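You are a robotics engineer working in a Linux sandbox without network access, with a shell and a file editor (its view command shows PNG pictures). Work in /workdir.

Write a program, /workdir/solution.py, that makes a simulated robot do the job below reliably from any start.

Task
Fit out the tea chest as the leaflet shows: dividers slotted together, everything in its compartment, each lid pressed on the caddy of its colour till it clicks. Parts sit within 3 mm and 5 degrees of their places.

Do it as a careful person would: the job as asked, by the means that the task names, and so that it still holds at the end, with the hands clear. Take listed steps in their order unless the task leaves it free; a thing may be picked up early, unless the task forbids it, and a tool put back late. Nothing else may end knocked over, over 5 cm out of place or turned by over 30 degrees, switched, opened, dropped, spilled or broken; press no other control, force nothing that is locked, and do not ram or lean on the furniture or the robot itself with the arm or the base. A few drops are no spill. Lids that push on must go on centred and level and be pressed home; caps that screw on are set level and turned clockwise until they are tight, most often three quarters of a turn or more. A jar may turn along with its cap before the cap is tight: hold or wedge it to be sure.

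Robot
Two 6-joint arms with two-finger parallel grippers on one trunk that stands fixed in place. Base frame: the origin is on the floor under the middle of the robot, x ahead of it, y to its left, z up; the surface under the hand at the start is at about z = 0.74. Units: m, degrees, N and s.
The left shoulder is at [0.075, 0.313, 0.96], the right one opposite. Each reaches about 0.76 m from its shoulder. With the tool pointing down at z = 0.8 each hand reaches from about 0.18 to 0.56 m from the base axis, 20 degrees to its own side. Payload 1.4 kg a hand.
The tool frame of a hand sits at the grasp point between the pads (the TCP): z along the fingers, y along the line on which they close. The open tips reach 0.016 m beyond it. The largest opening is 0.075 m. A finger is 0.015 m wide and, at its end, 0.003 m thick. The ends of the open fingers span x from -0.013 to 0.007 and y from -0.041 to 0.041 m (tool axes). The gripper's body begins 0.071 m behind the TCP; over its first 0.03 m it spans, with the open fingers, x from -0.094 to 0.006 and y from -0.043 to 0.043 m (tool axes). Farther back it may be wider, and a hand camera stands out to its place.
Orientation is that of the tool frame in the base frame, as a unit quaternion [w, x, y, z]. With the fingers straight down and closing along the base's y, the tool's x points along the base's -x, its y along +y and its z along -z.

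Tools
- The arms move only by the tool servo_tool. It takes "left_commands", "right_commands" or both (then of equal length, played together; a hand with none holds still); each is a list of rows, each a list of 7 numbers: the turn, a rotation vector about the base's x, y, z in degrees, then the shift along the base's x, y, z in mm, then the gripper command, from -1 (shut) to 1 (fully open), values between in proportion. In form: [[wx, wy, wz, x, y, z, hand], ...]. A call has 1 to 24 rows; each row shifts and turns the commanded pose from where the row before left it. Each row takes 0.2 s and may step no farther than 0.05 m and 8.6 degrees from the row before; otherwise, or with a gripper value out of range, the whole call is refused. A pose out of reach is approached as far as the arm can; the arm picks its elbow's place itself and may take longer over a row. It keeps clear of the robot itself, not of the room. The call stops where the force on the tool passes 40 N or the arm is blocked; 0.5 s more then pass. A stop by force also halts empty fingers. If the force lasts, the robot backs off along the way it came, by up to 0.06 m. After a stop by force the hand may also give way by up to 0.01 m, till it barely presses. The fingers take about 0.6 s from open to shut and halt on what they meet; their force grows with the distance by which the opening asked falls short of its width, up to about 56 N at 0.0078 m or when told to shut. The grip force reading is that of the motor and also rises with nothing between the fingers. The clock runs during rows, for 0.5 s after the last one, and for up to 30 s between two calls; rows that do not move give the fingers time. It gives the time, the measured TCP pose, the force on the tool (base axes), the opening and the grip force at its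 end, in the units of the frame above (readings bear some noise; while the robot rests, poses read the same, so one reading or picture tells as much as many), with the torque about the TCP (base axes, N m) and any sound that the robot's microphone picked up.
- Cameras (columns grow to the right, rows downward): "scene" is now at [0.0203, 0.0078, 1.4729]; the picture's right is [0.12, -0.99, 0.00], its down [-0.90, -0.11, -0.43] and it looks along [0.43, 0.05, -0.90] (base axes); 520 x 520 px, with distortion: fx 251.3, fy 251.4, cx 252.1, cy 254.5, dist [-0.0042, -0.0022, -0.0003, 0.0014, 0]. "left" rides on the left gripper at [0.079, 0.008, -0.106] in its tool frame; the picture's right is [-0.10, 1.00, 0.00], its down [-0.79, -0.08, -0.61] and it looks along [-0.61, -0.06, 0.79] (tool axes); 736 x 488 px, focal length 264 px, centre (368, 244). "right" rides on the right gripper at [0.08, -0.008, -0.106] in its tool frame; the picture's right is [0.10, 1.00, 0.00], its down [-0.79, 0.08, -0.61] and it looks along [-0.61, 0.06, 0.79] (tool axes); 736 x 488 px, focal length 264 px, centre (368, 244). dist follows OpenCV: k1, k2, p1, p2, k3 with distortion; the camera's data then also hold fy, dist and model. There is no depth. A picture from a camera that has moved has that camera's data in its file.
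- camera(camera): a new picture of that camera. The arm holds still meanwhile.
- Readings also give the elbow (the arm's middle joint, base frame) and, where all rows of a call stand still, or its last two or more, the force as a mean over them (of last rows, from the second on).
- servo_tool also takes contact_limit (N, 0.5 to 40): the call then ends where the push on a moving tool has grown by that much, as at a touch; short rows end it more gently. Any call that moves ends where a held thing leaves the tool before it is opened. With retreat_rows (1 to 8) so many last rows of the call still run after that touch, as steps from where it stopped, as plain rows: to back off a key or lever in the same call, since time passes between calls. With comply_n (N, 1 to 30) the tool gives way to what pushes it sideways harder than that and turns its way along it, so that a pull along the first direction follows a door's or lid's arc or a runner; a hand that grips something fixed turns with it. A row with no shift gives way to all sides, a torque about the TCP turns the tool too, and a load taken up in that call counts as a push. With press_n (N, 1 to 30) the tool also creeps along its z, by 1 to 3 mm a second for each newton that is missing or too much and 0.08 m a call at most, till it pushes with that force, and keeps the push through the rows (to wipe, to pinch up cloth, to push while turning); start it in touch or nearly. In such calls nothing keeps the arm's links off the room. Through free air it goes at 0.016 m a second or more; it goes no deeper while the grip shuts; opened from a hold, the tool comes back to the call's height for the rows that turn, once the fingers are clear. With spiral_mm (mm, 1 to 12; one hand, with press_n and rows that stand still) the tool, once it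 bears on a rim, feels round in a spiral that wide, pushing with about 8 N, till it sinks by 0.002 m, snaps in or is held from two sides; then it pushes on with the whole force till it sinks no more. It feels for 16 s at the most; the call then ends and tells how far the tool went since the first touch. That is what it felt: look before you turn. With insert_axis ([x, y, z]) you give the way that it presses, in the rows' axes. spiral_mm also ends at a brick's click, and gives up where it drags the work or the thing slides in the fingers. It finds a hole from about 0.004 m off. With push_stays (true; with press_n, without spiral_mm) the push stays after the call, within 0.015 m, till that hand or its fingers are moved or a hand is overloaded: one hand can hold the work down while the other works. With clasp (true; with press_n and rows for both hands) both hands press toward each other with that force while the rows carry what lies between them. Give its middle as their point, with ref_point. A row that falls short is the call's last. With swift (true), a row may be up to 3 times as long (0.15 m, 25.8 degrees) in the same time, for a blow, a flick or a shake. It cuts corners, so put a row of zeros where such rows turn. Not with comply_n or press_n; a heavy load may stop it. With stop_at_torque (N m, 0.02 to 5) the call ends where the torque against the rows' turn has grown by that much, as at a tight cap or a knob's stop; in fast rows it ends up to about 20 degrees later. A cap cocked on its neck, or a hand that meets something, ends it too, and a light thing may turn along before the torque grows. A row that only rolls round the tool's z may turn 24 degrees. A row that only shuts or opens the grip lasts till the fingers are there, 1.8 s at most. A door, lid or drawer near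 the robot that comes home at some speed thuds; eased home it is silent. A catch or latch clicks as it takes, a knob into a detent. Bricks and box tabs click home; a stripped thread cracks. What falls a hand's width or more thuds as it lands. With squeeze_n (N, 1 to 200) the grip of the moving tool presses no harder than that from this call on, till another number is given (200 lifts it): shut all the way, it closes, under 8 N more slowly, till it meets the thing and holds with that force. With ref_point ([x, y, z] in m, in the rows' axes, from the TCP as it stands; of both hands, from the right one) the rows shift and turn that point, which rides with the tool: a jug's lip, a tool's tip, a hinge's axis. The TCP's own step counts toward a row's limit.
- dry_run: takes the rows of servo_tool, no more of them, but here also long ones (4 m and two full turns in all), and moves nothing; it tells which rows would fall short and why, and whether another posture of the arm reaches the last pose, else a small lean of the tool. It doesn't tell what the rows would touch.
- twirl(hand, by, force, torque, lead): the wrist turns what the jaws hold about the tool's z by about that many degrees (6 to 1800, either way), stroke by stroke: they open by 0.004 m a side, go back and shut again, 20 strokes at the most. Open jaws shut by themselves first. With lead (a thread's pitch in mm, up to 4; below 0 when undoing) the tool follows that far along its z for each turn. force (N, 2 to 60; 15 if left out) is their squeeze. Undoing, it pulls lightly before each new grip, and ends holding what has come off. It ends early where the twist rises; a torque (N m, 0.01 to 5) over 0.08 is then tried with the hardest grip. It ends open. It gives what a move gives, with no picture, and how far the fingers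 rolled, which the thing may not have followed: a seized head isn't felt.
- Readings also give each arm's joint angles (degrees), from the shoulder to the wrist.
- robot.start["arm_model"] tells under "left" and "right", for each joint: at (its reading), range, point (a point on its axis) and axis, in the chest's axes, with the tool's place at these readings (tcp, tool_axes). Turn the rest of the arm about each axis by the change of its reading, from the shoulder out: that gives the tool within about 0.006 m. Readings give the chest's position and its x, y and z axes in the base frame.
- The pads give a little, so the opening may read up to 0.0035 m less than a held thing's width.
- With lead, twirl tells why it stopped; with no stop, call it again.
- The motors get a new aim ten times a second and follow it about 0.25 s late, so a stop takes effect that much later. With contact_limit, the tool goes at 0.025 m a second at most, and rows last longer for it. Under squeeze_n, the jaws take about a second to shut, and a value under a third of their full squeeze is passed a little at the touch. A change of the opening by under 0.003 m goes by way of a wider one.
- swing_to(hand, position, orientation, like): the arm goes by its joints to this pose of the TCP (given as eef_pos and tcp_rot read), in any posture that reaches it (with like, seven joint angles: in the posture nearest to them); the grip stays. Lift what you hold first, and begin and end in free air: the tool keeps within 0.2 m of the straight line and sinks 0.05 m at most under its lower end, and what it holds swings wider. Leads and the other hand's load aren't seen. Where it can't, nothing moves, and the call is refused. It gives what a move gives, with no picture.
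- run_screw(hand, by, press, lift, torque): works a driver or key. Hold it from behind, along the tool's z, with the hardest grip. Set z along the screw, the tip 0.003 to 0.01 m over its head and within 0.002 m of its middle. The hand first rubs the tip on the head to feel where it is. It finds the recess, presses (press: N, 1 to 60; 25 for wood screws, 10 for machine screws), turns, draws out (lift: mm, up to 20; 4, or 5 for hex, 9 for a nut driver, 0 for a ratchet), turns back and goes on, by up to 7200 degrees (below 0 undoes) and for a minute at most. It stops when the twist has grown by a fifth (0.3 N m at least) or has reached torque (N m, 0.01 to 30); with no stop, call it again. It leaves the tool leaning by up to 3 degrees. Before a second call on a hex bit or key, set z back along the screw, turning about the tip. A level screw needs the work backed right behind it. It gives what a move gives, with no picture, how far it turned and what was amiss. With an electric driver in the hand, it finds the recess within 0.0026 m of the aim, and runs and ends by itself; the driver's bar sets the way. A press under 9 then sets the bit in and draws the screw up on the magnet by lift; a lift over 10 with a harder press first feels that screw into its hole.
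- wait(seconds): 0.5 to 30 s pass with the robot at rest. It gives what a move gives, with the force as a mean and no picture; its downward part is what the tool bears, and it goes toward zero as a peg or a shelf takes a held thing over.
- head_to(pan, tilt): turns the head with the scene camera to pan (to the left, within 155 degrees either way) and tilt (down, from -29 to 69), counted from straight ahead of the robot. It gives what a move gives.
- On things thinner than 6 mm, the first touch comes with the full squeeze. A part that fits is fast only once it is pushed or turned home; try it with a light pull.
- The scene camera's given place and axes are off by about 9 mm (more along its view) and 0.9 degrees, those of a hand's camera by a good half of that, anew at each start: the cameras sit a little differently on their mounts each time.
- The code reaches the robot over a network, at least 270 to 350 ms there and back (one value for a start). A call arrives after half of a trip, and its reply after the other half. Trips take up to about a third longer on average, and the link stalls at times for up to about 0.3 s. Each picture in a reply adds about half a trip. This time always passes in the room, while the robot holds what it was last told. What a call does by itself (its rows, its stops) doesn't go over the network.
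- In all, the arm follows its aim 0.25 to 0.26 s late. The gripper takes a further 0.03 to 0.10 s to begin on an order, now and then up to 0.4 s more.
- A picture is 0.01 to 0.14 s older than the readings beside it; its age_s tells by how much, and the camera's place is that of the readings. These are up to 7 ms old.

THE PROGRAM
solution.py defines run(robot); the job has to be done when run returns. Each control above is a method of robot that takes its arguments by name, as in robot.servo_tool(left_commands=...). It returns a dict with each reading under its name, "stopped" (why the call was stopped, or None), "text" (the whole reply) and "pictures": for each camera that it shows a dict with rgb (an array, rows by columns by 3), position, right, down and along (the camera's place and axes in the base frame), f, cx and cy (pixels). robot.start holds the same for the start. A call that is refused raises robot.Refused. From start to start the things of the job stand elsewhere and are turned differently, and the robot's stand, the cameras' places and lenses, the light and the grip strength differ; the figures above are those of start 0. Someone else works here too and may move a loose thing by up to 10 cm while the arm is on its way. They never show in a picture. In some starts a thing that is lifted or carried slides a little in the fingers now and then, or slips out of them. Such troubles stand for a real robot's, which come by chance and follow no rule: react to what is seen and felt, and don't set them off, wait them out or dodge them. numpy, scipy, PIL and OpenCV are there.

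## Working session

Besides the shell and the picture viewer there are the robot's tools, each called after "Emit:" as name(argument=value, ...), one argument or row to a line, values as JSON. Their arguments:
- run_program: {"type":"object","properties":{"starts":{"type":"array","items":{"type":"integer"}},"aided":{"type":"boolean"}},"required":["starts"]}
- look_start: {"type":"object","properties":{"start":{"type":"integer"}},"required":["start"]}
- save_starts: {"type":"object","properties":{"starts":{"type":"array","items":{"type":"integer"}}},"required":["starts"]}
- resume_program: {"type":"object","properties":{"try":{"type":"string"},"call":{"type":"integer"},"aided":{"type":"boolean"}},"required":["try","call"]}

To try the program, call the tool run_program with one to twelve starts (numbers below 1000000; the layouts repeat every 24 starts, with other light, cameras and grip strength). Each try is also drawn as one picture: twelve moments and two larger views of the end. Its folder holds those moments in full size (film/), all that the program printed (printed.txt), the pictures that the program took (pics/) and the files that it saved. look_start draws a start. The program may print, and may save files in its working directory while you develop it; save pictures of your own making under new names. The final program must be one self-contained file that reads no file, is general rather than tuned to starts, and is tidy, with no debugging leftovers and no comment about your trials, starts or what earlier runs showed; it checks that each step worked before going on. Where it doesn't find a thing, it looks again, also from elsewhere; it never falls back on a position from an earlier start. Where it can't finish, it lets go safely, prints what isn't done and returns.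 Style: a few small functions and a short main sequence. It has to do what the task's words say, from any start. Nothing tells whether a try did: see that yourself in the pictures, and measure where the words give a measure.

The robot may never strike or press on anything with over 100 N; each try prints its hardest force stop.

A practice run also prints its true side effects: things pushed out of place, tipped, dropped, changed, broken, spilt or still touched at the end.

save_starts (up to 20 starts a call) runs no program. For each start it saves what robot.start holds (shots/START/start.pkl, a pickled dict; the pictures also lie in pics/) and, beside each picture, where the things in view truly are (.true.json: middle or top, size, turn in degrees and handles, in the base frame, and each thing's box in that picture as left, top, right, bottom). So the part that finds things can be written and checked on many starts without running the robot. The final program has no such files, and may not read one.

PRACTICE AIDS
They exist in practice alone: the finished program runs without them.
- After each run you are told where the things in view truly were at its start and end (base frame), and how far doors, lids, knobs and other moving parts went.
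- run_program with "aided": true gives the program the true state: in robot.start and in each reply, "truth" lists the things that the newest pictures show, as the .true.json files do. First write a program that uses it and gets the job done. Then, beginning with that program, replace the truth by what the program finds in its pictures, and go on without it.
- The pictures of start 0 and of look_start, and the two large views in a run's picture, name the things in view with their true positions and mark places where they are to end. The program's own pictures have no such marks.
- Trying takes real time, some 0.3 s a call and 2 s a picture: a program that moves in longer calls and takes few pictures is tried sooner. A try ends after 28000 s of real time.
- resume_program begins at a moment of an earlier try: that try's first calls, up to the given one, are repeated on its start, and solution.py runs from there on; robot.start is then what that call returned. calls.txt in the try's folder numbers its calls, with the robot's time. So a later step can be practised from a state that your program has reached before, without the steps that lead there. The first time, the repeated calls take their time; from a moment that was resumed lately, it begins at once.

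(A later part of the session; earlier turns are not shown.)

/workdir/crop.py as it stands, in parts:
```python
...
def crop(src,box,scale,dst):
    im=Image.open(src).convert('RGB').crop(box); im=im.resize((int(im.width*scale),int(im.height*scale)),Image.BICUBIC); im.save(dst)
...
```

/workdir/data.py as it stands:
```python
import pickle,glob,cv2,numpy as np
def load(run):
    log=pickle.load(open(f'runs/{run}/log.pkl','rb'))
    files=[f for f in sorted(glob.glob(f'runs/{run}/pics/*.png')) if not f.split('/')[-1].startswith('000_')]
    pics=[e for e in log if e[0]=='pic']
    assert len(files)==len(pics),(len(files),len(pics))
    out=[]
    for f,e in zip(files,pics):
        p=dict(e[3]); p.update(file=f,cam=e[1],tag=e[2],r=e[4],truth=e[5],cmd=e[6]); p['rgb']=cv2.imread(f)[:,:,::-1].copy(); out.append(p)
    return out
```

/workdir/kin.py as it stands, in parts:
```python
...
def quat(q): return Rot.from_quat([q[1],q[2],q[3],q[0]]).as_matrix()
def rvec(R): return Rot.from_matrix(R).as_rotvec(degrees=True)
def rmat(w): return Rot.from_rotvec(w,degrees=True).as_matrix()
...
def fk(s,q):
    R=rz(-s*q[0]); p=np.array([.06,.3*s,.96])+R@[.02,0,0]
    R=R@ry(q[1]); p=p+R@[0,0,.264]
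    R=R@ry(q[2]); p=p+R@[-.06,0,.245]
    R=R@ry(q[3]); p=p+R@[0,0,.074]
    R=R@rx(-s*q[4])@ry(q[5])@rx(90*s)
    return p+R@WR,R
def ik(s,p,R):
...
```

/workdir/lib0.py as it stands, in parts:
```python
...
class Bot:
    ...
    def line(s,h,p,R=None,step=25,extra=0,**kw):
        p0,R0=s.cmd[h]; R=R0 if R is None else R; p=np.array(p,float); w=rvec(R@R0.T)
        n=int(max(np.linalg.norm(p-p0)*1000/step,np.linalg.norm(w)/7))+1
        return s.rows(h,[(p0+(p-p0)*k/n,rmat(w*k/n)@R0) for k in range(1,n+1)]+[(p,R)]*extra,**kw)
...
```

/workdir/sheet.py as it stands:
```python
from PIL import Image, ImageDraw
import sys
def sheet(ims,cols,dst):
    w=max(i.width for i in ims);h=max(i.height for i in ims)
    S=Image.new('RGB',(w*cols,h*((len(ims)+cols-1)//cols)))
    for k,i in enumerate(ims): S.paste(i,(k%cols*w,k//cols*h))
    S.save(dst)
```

View /workdir/v/a.png

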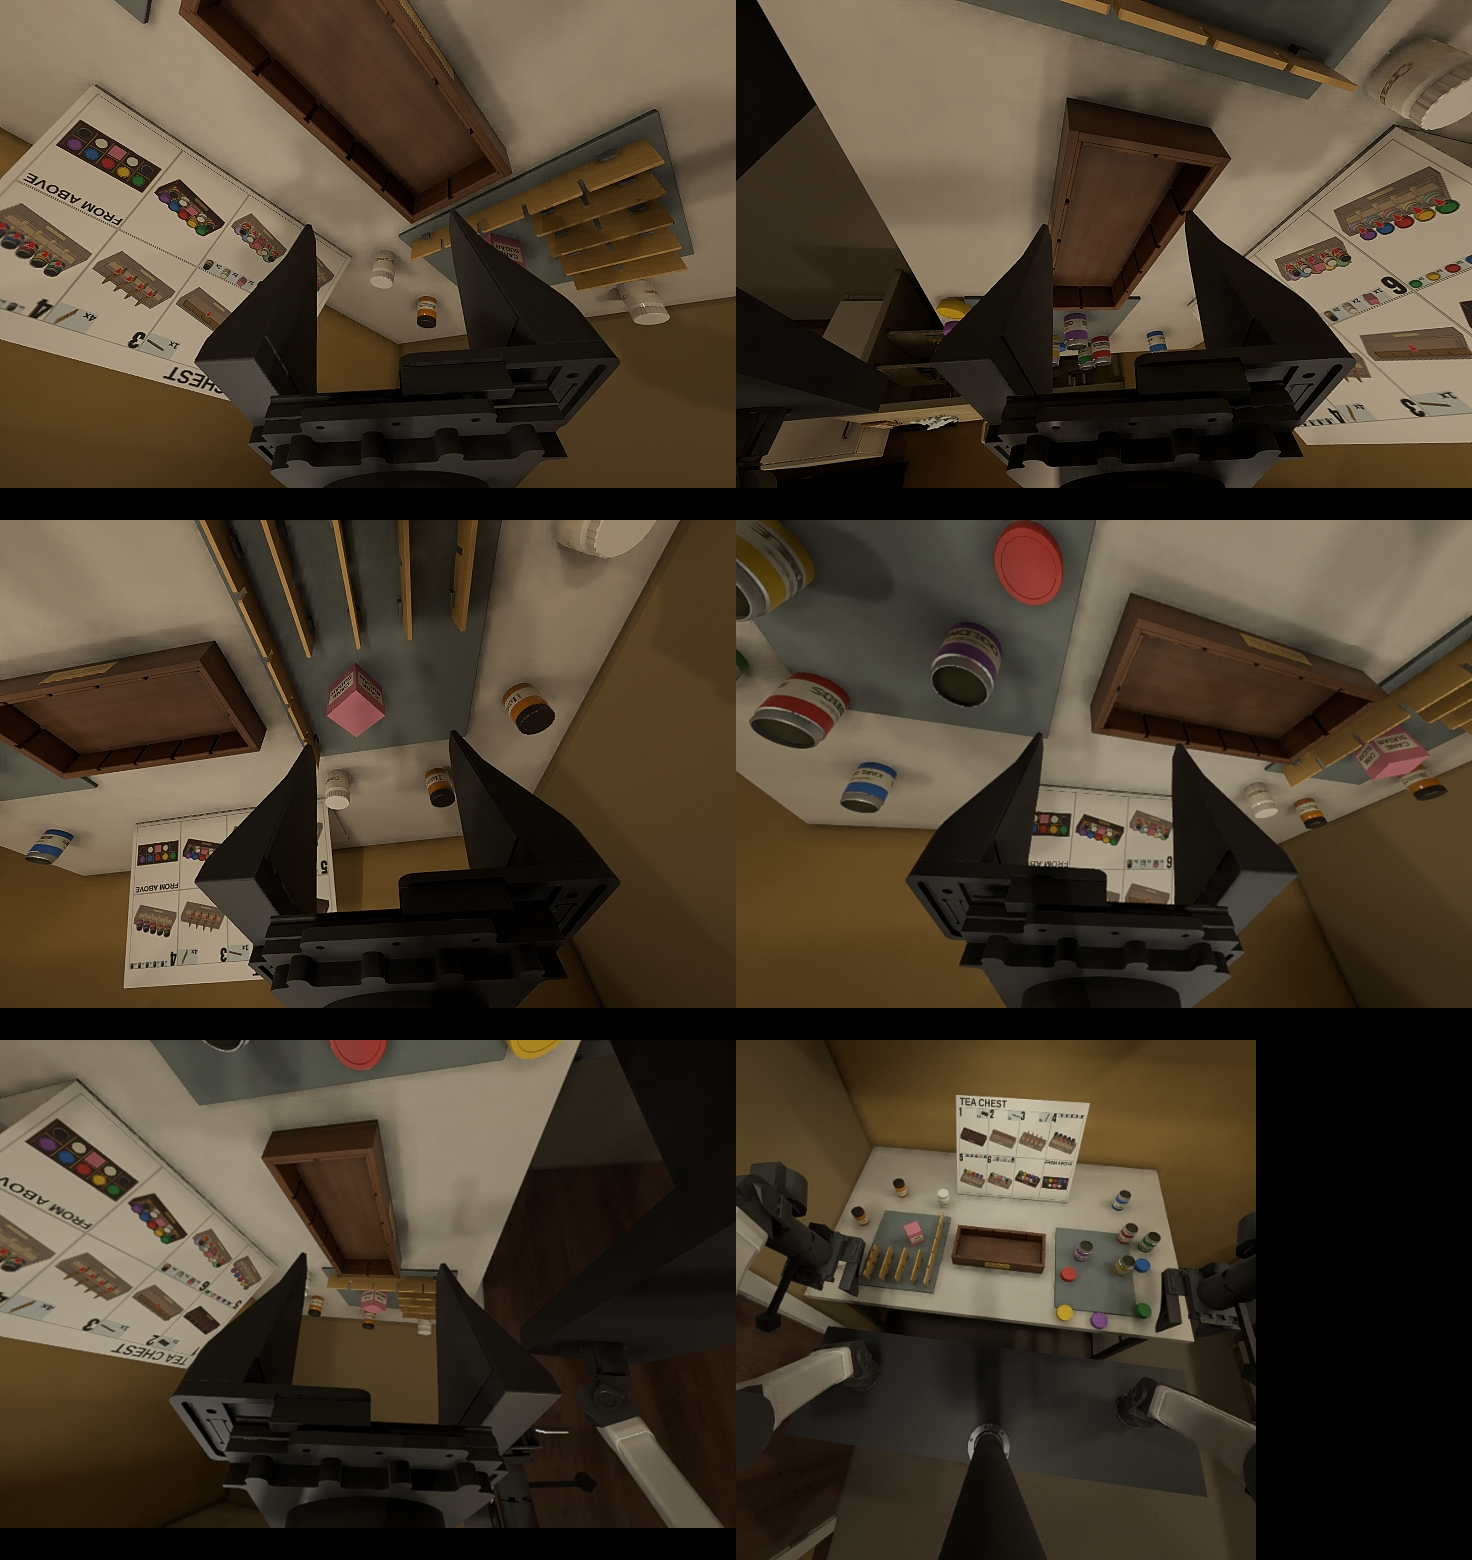

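View /workdir/v/b.png

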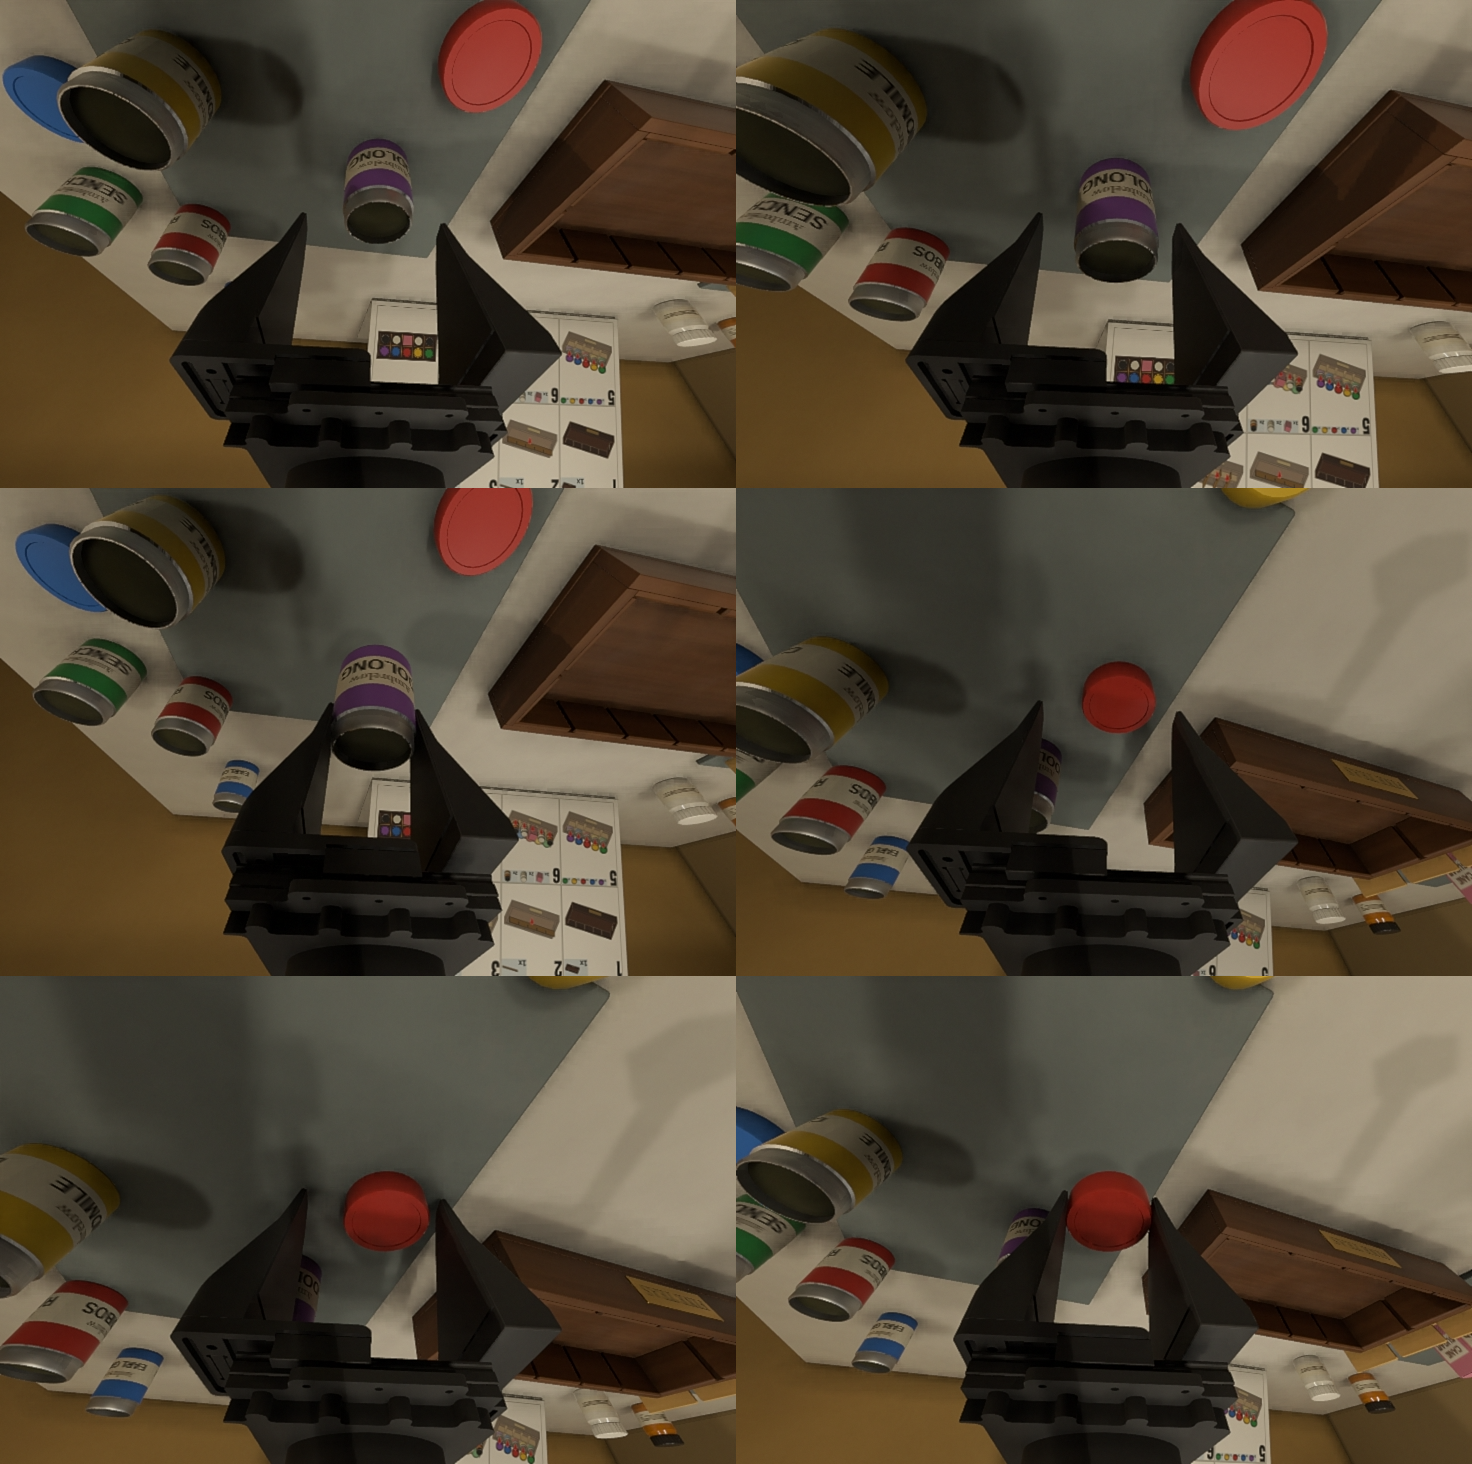

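```bash
cd /workdir; python3 -c "
from data import *; from sheet import *
for run in ('006_start0','006_start20'):
    P=load(run)
    print([(i,p['cam'],p['tag'],p['r'][p['cam']+'_grip_width'] if p['cam']!='scene' else '') for i,p in enumerate(P)])
"; tail -32 runs/006_start0/solution.py
```

```text
[(0, 'left', 'finger', 0.0753), (1, 'left', 'finger', 0.0489), (2, 'left', 'finger', 0.023), (3, 'left', 'finger', 0.0001), (4, 'left', 'finger', 0.075), (5, 'right', 'hand', 0.075), (6, 'right', 'hand', 0.075), (7, 'right', 'hand', 0.075), (8, 'right', 'finger', 0.075), (9, 'right', 'finger', 0.0492), (10, 'right', 'finger', 0.0219), (11, 'right', 'finger', 0.0), (12, 'right', 'finger', 0.0752), (13, 'left', 'small', 0.075), (14, 'left', 'small', 0.075), (15, 'left', 'small', 0.075), (16, 'left', 'small', 0.075), (17, 'left', 'small', 0.075), (18, 'left', 'small', 0.075), (19, 'left', 'small', 0.075), (20, 'left', 'small', 0.075), (21, 'left', 'small', 0.075), (22, 'left', 'small', 0.075), (23, 'left', 'small', 0.075), (24, 'left', 'small', 0.075), (25, 'left', 'small', 0.075), (26, 'left', 'small', 0.075), (27, 'left', 'small', 0.075), (28, 'left', 'small', 0.075), (29, 'left', 'small', 0.075), (30, 'left', 'small', 0.075), (31, 'left', 'small', 0.075), (32, 'left', 'small', 0.075), (33, 'left', 'small', 0.075), (34, 'left', 'small', 0.075), (35, 'left', 'small', 0.075), (36, 'left', 'small', 0.075), (37, 'left', 'small', 0.075), (38, 'left', 'small', 0.075), (39, 'left', 'small', 0.075), (40, 'left', 'small', 0.075), (41, 'left', 'small', 0.075), (42, 'left', 'small', 0.075), (43, 'left', 'small', 0.075), (44, 'left', 'small', 0.075), (45, 'left', 'small', 0.075), (46, 'left', 'small', 0.075), (47, 'left', 'small', 0.075), (48, 'left', 'small', 0.075), (49, 'left', 'small',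 0.075), (50, 'left', 'push', 0.0), (51, 'left', 'push', 0.0), (52, 'left', 'push', 0.0), (53, 'scene', '', '')]
[(0, 'left', 'finger', 0.0751), (1, 'left', 'finger', 0.0491), (2, 'left', 'finger', 0.0229), (3, 'left', 'finger', 0.0), (4, 'left', 'finger', 0.0746), (5, 'right', 'hand', 0.0751), (6, 'right', 'hand', 0.0751), (7, 'right', 'hand', 0.0751), (8, 'right', 'finger', 0.0751), (9, 'right', 'finger', 0.0489), (10, 'right', 'finger', 0.0228), (11, 'right', 'finger', 0.0002), (12, 'right', 'finger', 0.0745)]
    def save(s):
        pickle.dump(s.log,open('log.pkl','wb')); print('real',time.time()-s.t0,'began',s.t0%10000)
def run(robot):
    b=Bot(robot); b_rows=b.rows
    import sys; out=sys.stdout; sys.stdout=open('out.txt','w')
    ld=[t for t in robot.start['truth'] if t['name']=='long divider'][0]['centre']
    c=np.array([ld[0]+.022,ld[1]-.21,.785])
    def park(h):
        s=b.side(h); b.jmove(h,*fk(s,np.array([-15,-25,120,75,90,-15.])),verbose=False)
    try:
        park('right')
        for h in ('left','right'):
            s=b.side(h)
            b.jmove(h,[.36,c[1]+.03*s,.84],aim(-20*s,-10) if ik(s,np.array([.36,c[1]+.03*s,.84]),aim(-20*s,-10))[2]>2 else aim(-20*s,8))
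            for g in (1,.3,-.4,-1,1):
                b.line(h,b.cmd[h][0],g=g,extra=2); b.pic(h,'finger')
            if h=='left':
                b.line(h,[.36,.12,.95],aim(0,0)); b.jmove('right',[.36,-.10,.98],aim(80,35)); b.pic('right','hand')
                b.line(h,[.36,.12,.95],aim(-80,0)); b.pic('right','hand')
                b.line(h,[.36,.12,.95],aim(60,0)); b.pic('right','hand')
                park('right')
            park(h)
        h='left'; p=c+[-.02,.05,.06]; R=aim(-35,20)
        b.jmove(h,p+[0,0,.05],R); b.line(h,p,R); b.pic(h,'small')
        for ax in range(3):
            for d in (1,1,1,1,1,-1,-1,-1,-1,-1,-5,5):
                p=p+np.eye(3)[ax]*d/1000; b.line(h,p); b.pic(h,'small')
        b.line(h,c+[-.02,.05,.03],aim(0,22),g=-1,extra=2); b.pic(h,'push')
        b.line(h,c+[-.02,.05,-.002]); b.pic(h,'push')
        b.line(h,c+[-.065,.05,-.002],step=3,contact_limit=25); b.pic(h,'push'); print(b.r['text'])
        b.line(h,b.cmd[h][0]+[.01,0,0]); b.line(h,b.cmd[h][0]+[0,0,.08]); park(h); b.pic('scene')
    finally: b.save(); sys.stdout.flush(); sys.stdout=out
```

```bash
cd /workdir; cat > t1.py <<'E'
from data import *; from sheet import *
from PIL import ImageDraw
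P=load('006_start20')
def en(p,box,sc):
    a=(255*(p['rgb']/255.)**.5).astype('u1'); im=Image.fromarray(a).crop(box); im=im.resize((im.width*sc,im.height*sc),Image.BICUBIC); d=ImageDraw.Draw(im)
    for x in range((box[0]+49)//50*50,box[2],50): d.line([((x+.5-box[0])*sc,0),((x+.5-box[0])*sc,8)],fill='red'); d.text(((x-box[0])*sc,8),str(x),fill='red')
    for y in range((box[1]+49)//50*50,box[3],50): d.line([(0,(y+.5-box[1])*sc),(8,(y+.5-box[1])*sc)],fill='red'); d.text((10,(y-box[1])*sc),str(y),fill='red')
    return im
sheet([en(P[i],(150,180,650,488),2) for i in (0,3)]+[en(P[i],(120,0,620,308),2) for i in (5,6)],2,'v/a.png')
E
python3 t1.py
```

```text
(no output)
```

View /workdir/v/a.png

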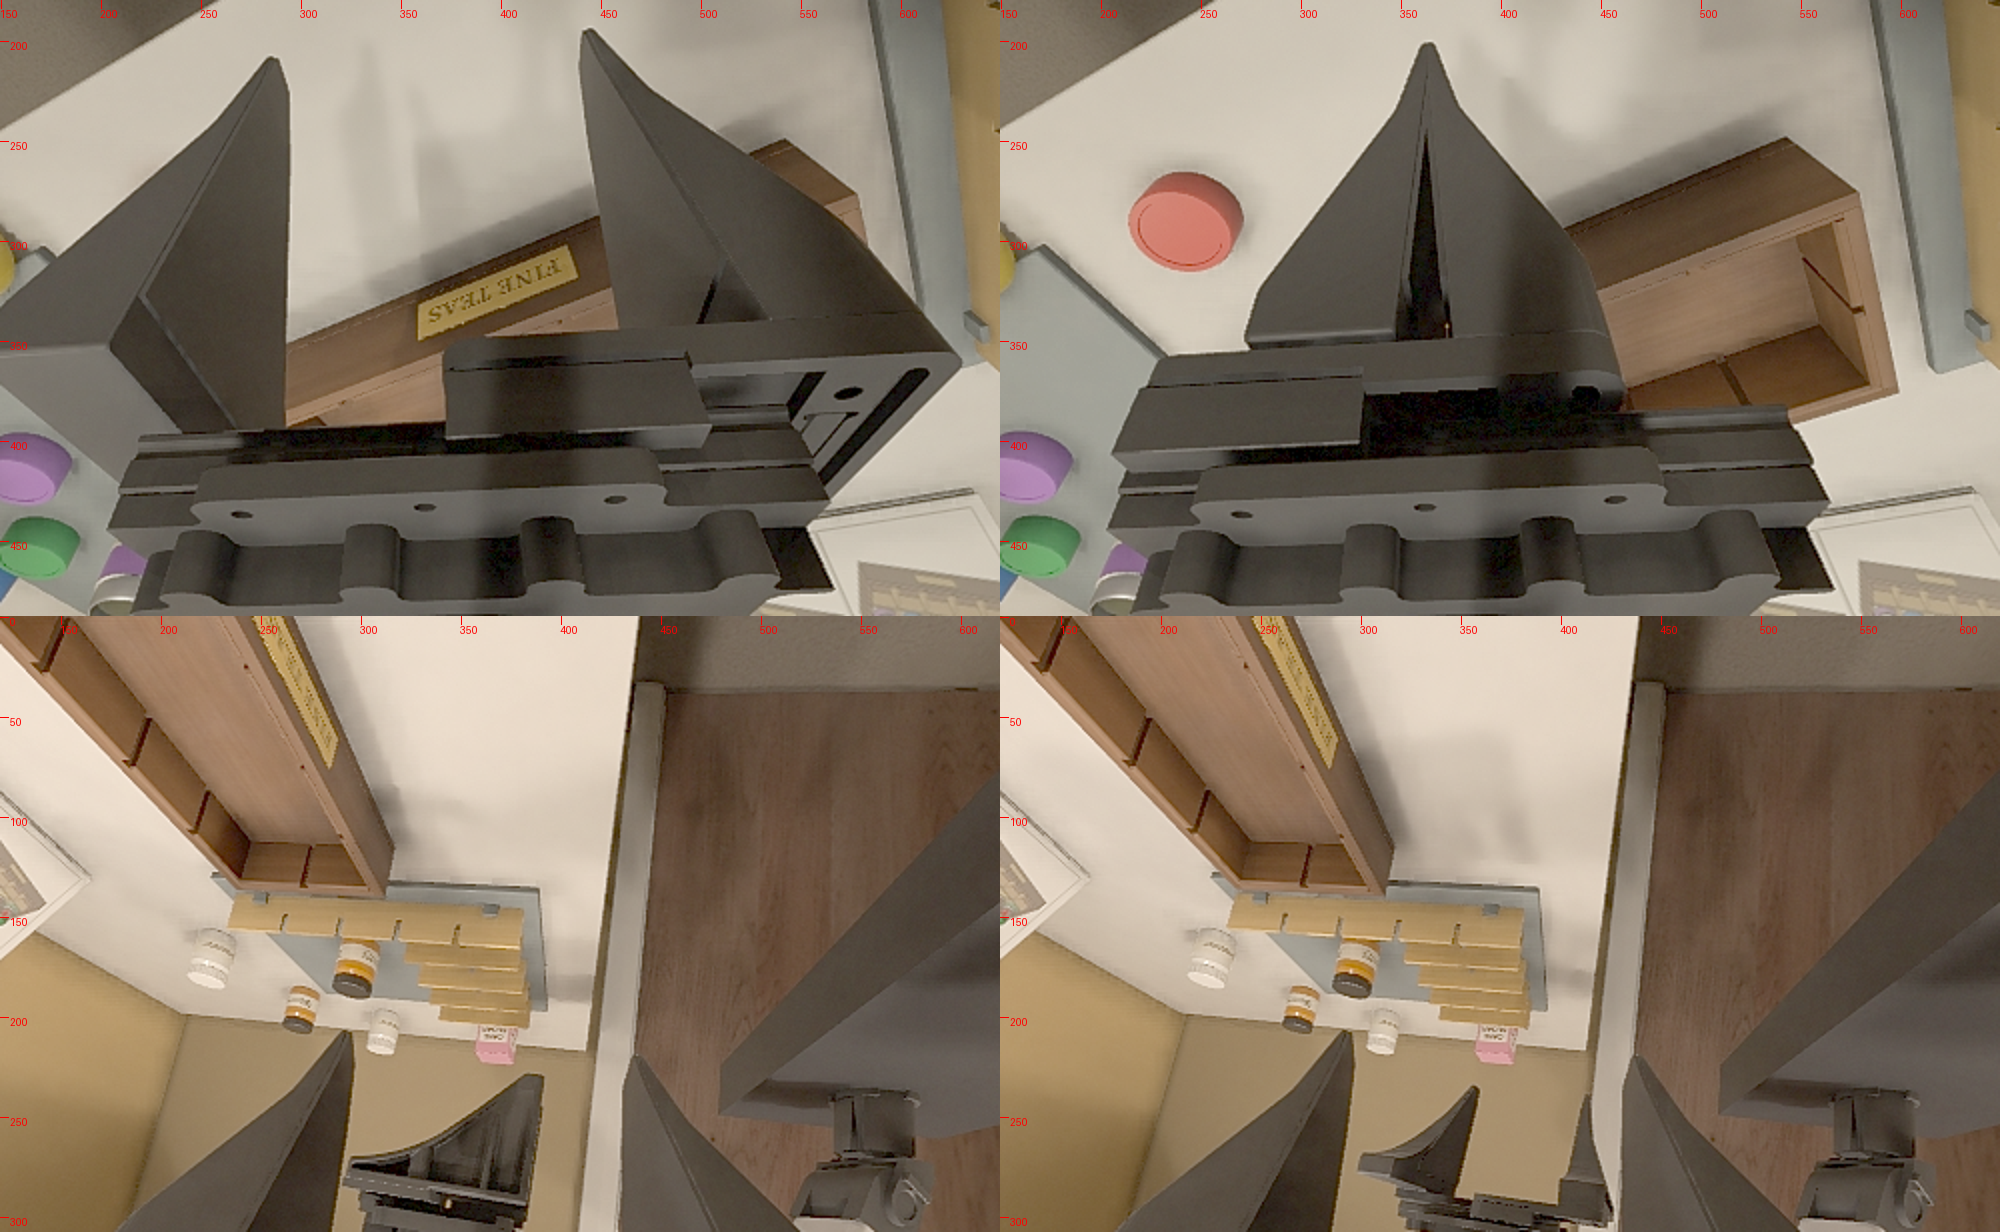

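```bash
cd /workdir; cat > t1.py <<'E'
from kin import *
MR=rmat([-28.46,-31.35,91.75]); MP=np.array([.079,.008,-.106])
def ray(u): d=MR@np.array([(u[0]-367.5)/263.5,(u[1]-243.5)/263.5,1]); return d/np.linalg.norm(d)
def tri(uo,uc,s):
    A=np.zeros((3,3));b=np.zeros(3)
    for u,c in((uo,-s*np.array([0,.0375,0])),(uc,np.zeros(3))):
        d=ray(u); M=np.eye(3)-np.outer(d,d); A+=M; b+=M@c
    return (np.linalg.solve(A,b)+MP)*1000
print('tipL',tri((286.3,208.3),(362.3,201.5),-1),'tipR',tri((443.8,194.8),(365.3,201.2),1))
print('kink',tri((254.8,243.8),(348.3,233.8),-1),tri((475.8,225.3),(379.8,233.3),1))
print('kink2',tri((565.8,284.8),(432,294),1))
print('base',tri((629.8,359.8),(462,376),1))
print('base inner L',tri((204,352),(347,345),-1))
print('base inner2 L',tri((219,327),(349,320),-1))
print('carriage',tri((371,358),(219,362),1))
E
python3 t1.py; cat > t2.py <<'E'
from data import *; from sheet import *
P=load('006_start20')
def en(p,box,sc):
    a=(255*(p['rgb']/255.)**.5).astype('u1'); im=Image.fromarray(a).crop(box); return im.resize((im.width*sc,im.height*sc),Image.BICUBIC)
sheet([en(P[i],(270,220,450,330),5) for i in (5,6,7)]+[en(P[3],(280,190,460,300),5)],2,'v/a.png')
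E
python3 t2.py
```

```text
tipL [17.7692 -0.4611  6.7822] tipR [17.4656  0.9617  7.2727]
kink [ 20.039   -5.1585 -23.2048] [ 17.8584   6.9695 -20.5026]
kink2 [ 18.8987  21.0155 -54.2736]
base [ 16.3103  23.6628 -75.9626]
base inner L [ 19.1794  -3.0051 -69.1917]
base inner2 L [ 18.3589  -3.0665 -61.1134]
carriage [ 19.9305 -34.4358 -72.9653]
```

View /workdir/v/a.png

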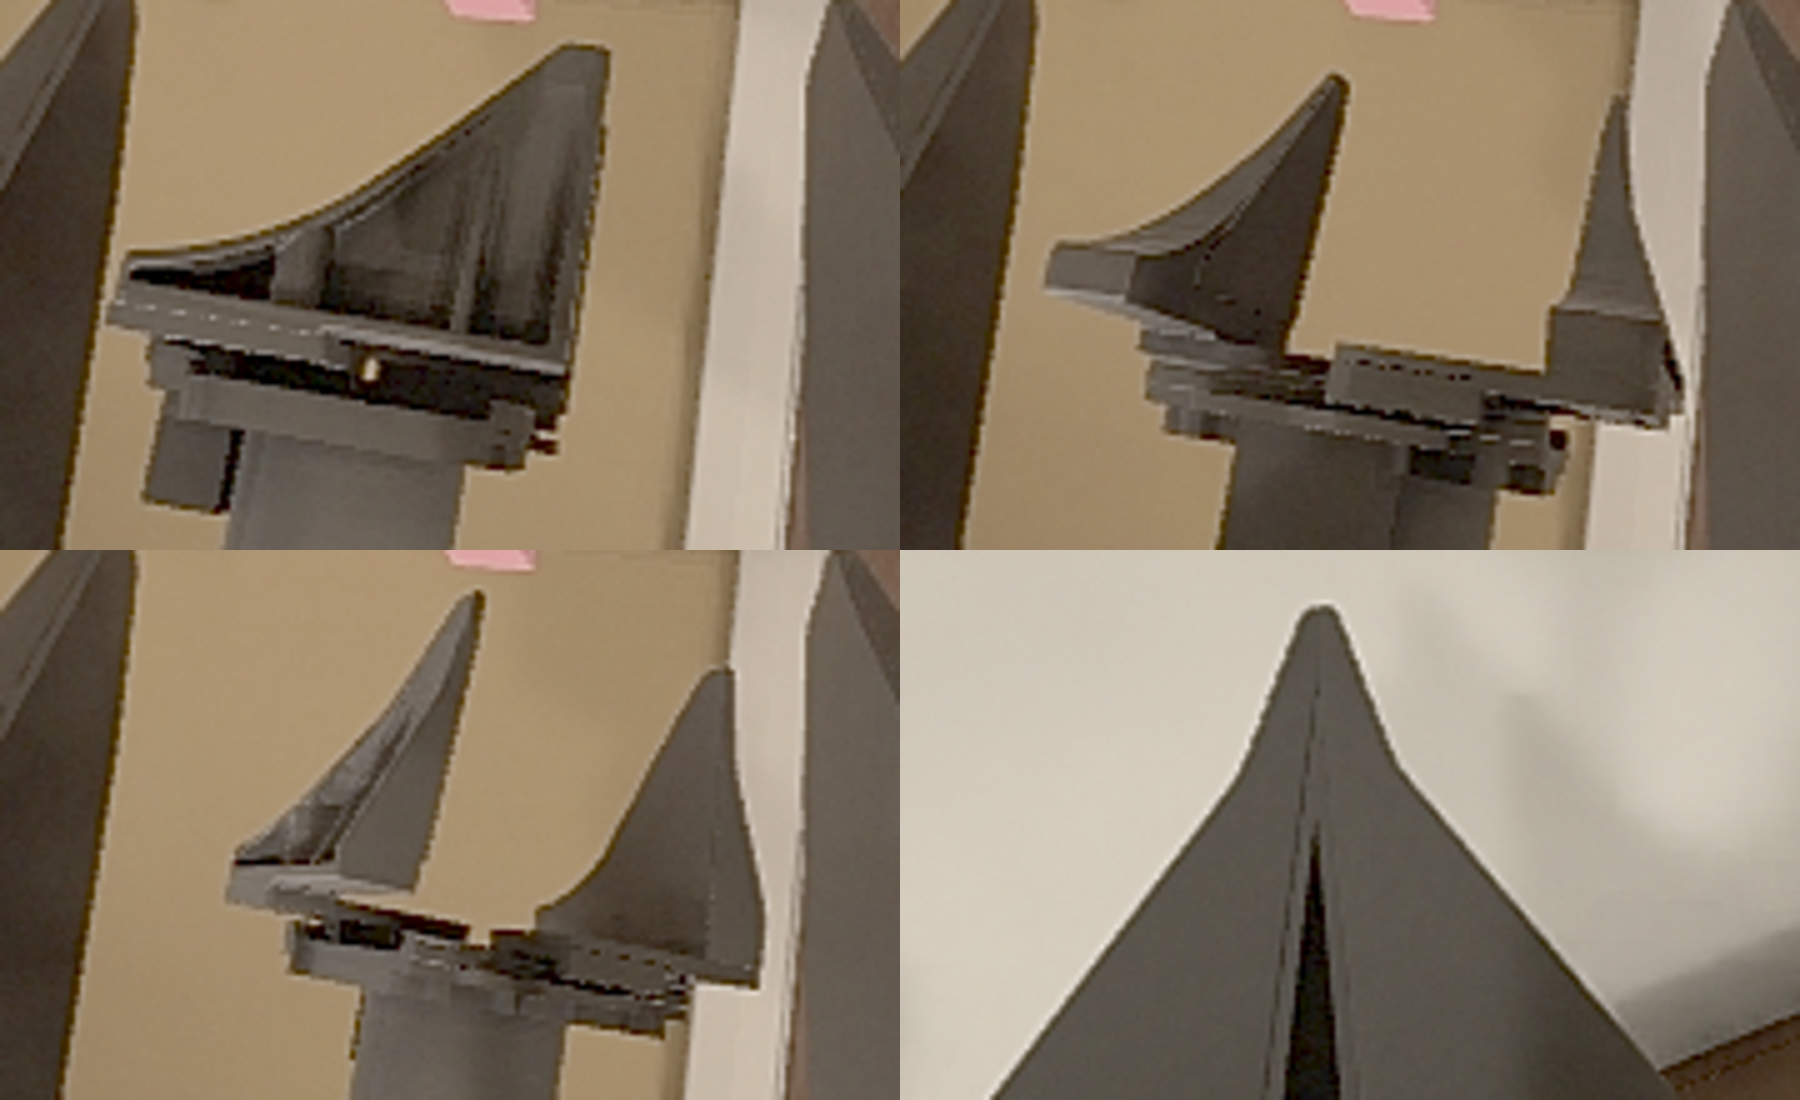

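```bash
cd /workdir; cat > t2.py <<'E'
import json,cv2,numpy as np
from sheet import *
ims=[]
for n in range(24):
    im=Image.open(f'shots/{n}/pics/000_scene.png').convert('RGB').crop((60,70,460,310)); ims.append(im.resize((480,288),Image.BICUBIC))
sheet(ims,4,'v/a.png')
E
python3 t2.py
```

```text
(no output)
```

View /workdir/v/a.png

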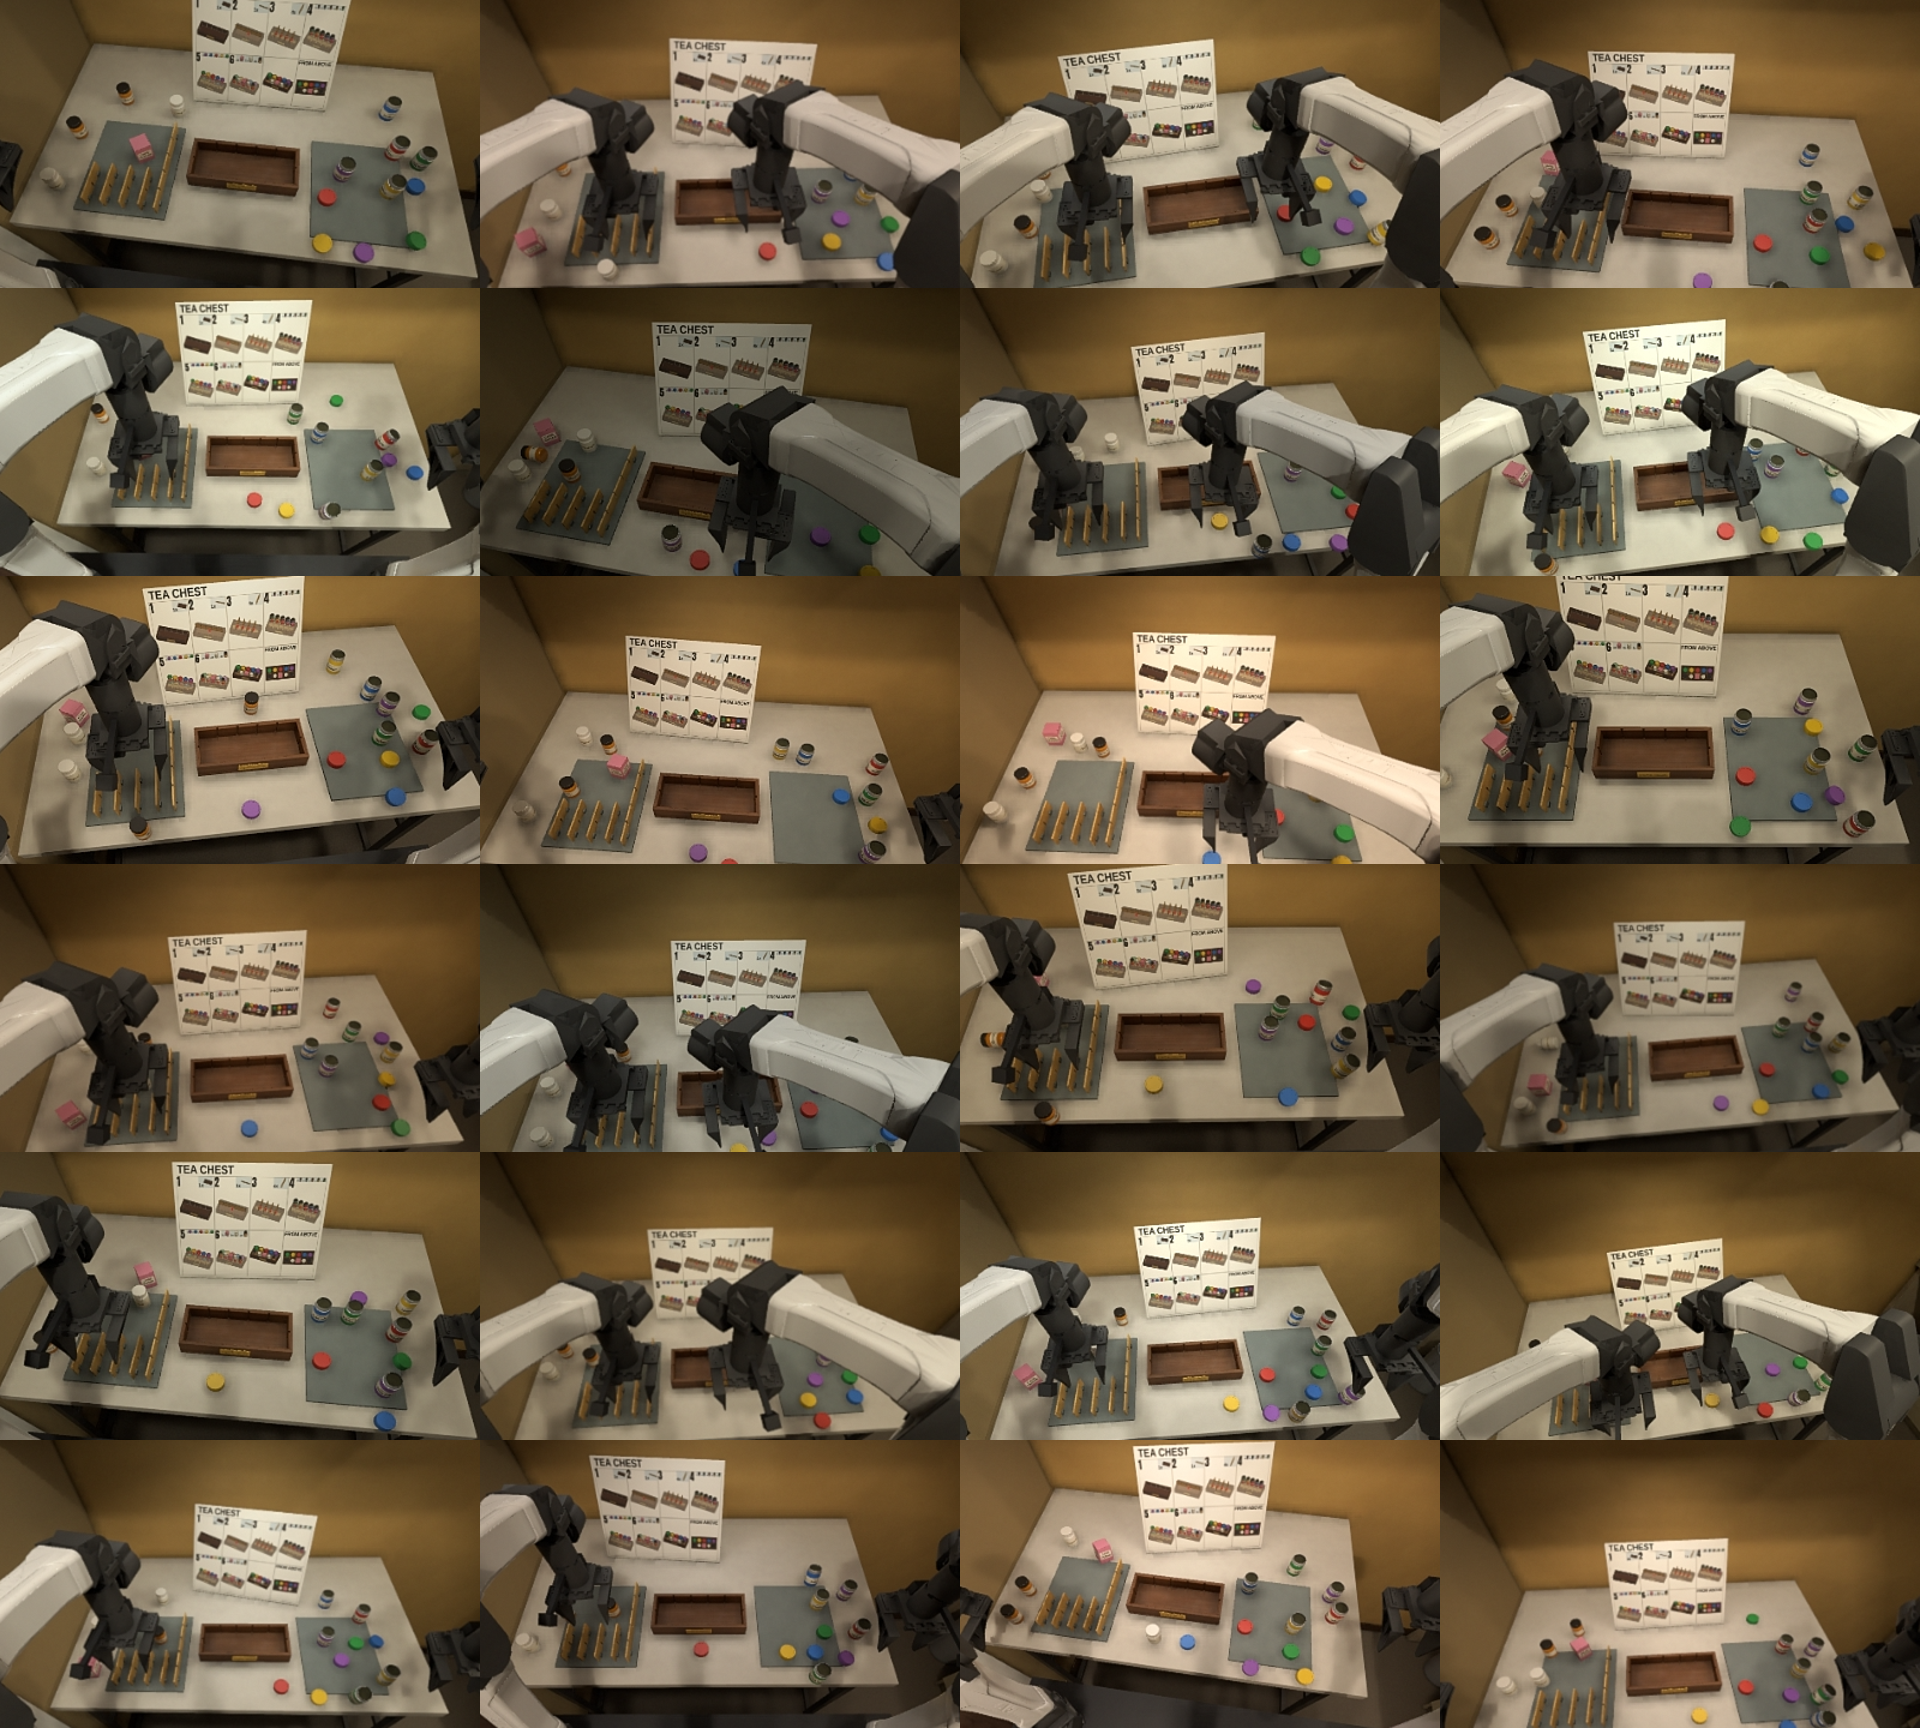

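```bash
cd /workdir; cat > an3.py <<'E'
from kin import *; import pickle,glob
def jac(s,q):
    p,R=fk(s,q); J=[]
    for d in np.eye(6)*.01:
        a,B=fk(s,q+d); J.append(np.r_[(a-p)/np.radians(.01),rvec(B@R.T)/.01])
    return np.array(J).T
for run in sorted(glob.glob('runs/00[567]*')):
    log=pickle.load(open(run+'/log.pkl','rb')); L=[];T=[];S=[];last={}
    for e in log:
        if e[0]!='move' or e[4]['stopped']: continue
        h=e[1]; s=1 if h=='left' else -1; r=e[4]
        qc=ik(s,e[2],e[3])[0]; q=ik(s,np.array(r[h+'_eef_pos']),quat(r[h+'_tcp_rot']))[0]
        t=jac(s,q).T@np.r_[r[h+'_force'],r[h+'_wrist_torque']]
        if h in last and abs(qc-q).max()<3: L.append(qc-q);T.append(t);S.append(np.where(abs(q-last[h])>1.5,np.sign(q-last[h]),0)); 
        last[h]=q
    L,T,S=map(np.array,(L,T,S))
    print(run,len(L),'K',np.array([np.polyfit(np.radians(L[:,j]),T[:,j],1)[0] for j in range(6)]).round(1),'r',np.array([np.corrcoef(L[:,j],T[:,j])[0,1] for j in range(6)]).round(2))
    print('  lag+',np.array([np.median(L[S[:,j]>0,j]) for j in range(6)]).round(2),'lag-',np.array([np.median(L[S[:,j]<0,j]) for j in range(6)]).round(2),'mad',np.array([np.median(abs(L[S[:,j]<0,j]-np.median(L[S[:,j]<0,j]))) for j in range(6)]).round(2))
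E
python3 an3.py 2>/dev/null; tail -30 runs/007_start0/out.txt | cut -c1-260
```

```text
runs/005_start0 32 K [-8.4 32.4 -3.8  2.   3.2 -9.2] r [-0.05  0.24 -0.02  0.01  0.09 -0.18]
  lag+ [0.19 0.39 0.06 0.36 0.14 0.19] lag- [ 0.01 -0.29 -0.43 -0.16 -0.11 -0.19] mad [0.11 0.12 0.54 0.21 0.06 0.14]
runs/005_start2 32 K [ 23.   40.4 -23.  -24.4 -10.2 -15. ] r [ 0.16  0.33 -0.09 -0.11 -0.42 -0.3 ]
  lag+ [0.09 0.43 0.13 0.3  0.32 0.21] lag- [-0.06 -0.43 -0.45 -0.48 -0.28 -0.02] mad [0.14 0.17 0.3  0.27 0.1  0.16]
runs/005_start20 32 K [ 10.4  76.2 -43.9  33.5  -3.9  -5.8] r [ 0.07  0.47 -0.18  0.14 -0.1  -0.13]
  lag+ [0.23 0.38 0.01 0.34 0.26 0.16] lag- [-0.08 -0.19 -0.14 -0.19 -0.31 -0.15] mad [0.1  0.16 0.49 0.24 0.11 0.18]
runs/005_start5 32 K [ -7.5  70.9 -64.8  73.2  -8.4  -9.6] r [-0.06  0.54 -0.32  0.32 -0.33 -0.2 ]
  lag+ [ 0.11  0.37 -0.1   0.24  0.27  0.22] lag- [-0.15 -0.28 -0.44  0.05 -0.2  -0.2 ] mad [0.11 0.19 0.61 0.27 0.17 0.19]
runs/006_start0 62 K [ -9.8  33.9 -70.3  18.9  -1.9  -5. ] r [-0.11  0.28 -0.36  0.27 -0.05 -0.17]
  lag+ [0.19 0.39 0.19 0.17 0.2  0.06] lag- [-0.27 -0.19 -0.49 -0.07 -0.18 -0.24] mad [0.25 0.04 0.48 0.32 0.1  0.01]
runs/006_start20 18 K [ -2.   54.7  -7.2 -27.1 -23.3  -1.2] r [-0.05  0.61 -0.08 -0.34 -0.44 -0.07]
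  lag+ [ 0.07  0.07  0.25  0.49 -0.08  0.1 ] lag- [-0.11 -0.45  0.32  0.09 -0.17 -0.25] mad [0.43 0.32 0.65 0.05 0.08 0.11]
runs/007_start0 48 K [-15.2 -23.7 -34.4 -18.4  -3.6  -0.6] r [-0.11 -0.26 -0.23 -0.15 -0.13 -0.02]
  lag+ [ 0.09  0.3   0.23  0.17 -0.08 -0.03] lag- [-0.17 -0.38  0.16 -0.35 -0.21 -0.21] mad [0.14 0.26 0.57 0.3  0.28 0.03]
left t92.7 p [525.4 322.5 807.9] err [-2.6 -0.5  0.9] [-0.2  0.5 -0. ] F [-4.1, -0.3, 0.2] w 0.0465 55.6 None 
left t94.3 p [526.6 322.3 807.1] err [-1.4 -0.7  0.1] [-0.2  0.2 -0. ] F [-0.4, -0.9, 0.8] w 0.0744 0.1 None 
left t96.2 p [521.2 319.8 917.9] err [-0.4  1.3 -4.1] [-0.2  0.3 -0.1] F [-0.5, 0.1, -1.8] w 0.0744 0.2 None 
left t98.3 p [469.1 136.5 874.3] err [-0.9  0.5 -0.7] [-0.   0.7  0.2] F [9.0, -3.9, -0.1] w 0.0001 42.9 None 
left t99.9 p [470.5 135.5 781.9] err [ 0.5 -0.5  2.9] [-0.2 -0.   0.1] F [-0.1, -0.4, 2.0] w 0.0001 42.6 None 
left t104.5 p [436.8 133.2 784.4] err [11.8 -2.8  5.4] [-0.7 -2.5  0.3] F [3.9, -1.4, 1.1] w 0.0001 42.2 None 
clock: 104.5
left_eef_pos: [0.4368, 0.1332, 0.7844]
left_tcp_rot: [0.212, -0.004, 0.977, -0.005]
left_force: [3.9, -1.4, 1.1]
left_wrist_torque: [-0.04, -0.01, 0.0]
left_grip_width: 0.0001
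left_grasp_force: 42.2
left_joint angles: [25.4, 32.5, 0.0, 110.7, 14.2, 99.8, 23.8]
left_elbow: [0.205, 0.2315, 1.1839]
right_eef_pos: [0.2553, -0.3629, 0.9871]
right_tcp_rot: [0.084, 0.0, 0.996, -0.022]
right_force: [0.4, -0.1, -0.7]
right_wrist_torque: [-0.04, 0.0, 0.03]
right_grip_width: 0.0751
right_grasp_force: 0.1
right_joint angles: [-14.7, -14.6, 0.0, 114.8, 69.8, 90.0, -14.7]
right_elbow: [0.0141, -0.2879, 1.2137]
left joints allow a turn about the tool's z of: [150.0, -90.0]
chest position: [-0.0, 0.0002, 0.9601]
chest axes: [[1.0, 0.0, 0.0], [0.0, 1.0, 0.0], [0.0, 0.0, 1.0]]
head pan, tilt: [6.7, 64.6]
left t106.0 p [443.8 136.6 778.7] err [-1.2  0.6 -0.3] [ 0.1 -0.3  0.1] F [-5.1, 2.2, 0.2] w 0.0001 42.0 None 
left t107.7 p [443.  137.3 856.4] err [-2.   1.3 -2.6] [0.5 0.3 0.1] F [4.5, -2.4, -2.9] w 0.0001 43.2 None 
real 175.27696704864502 began 1948.2072176933289
```

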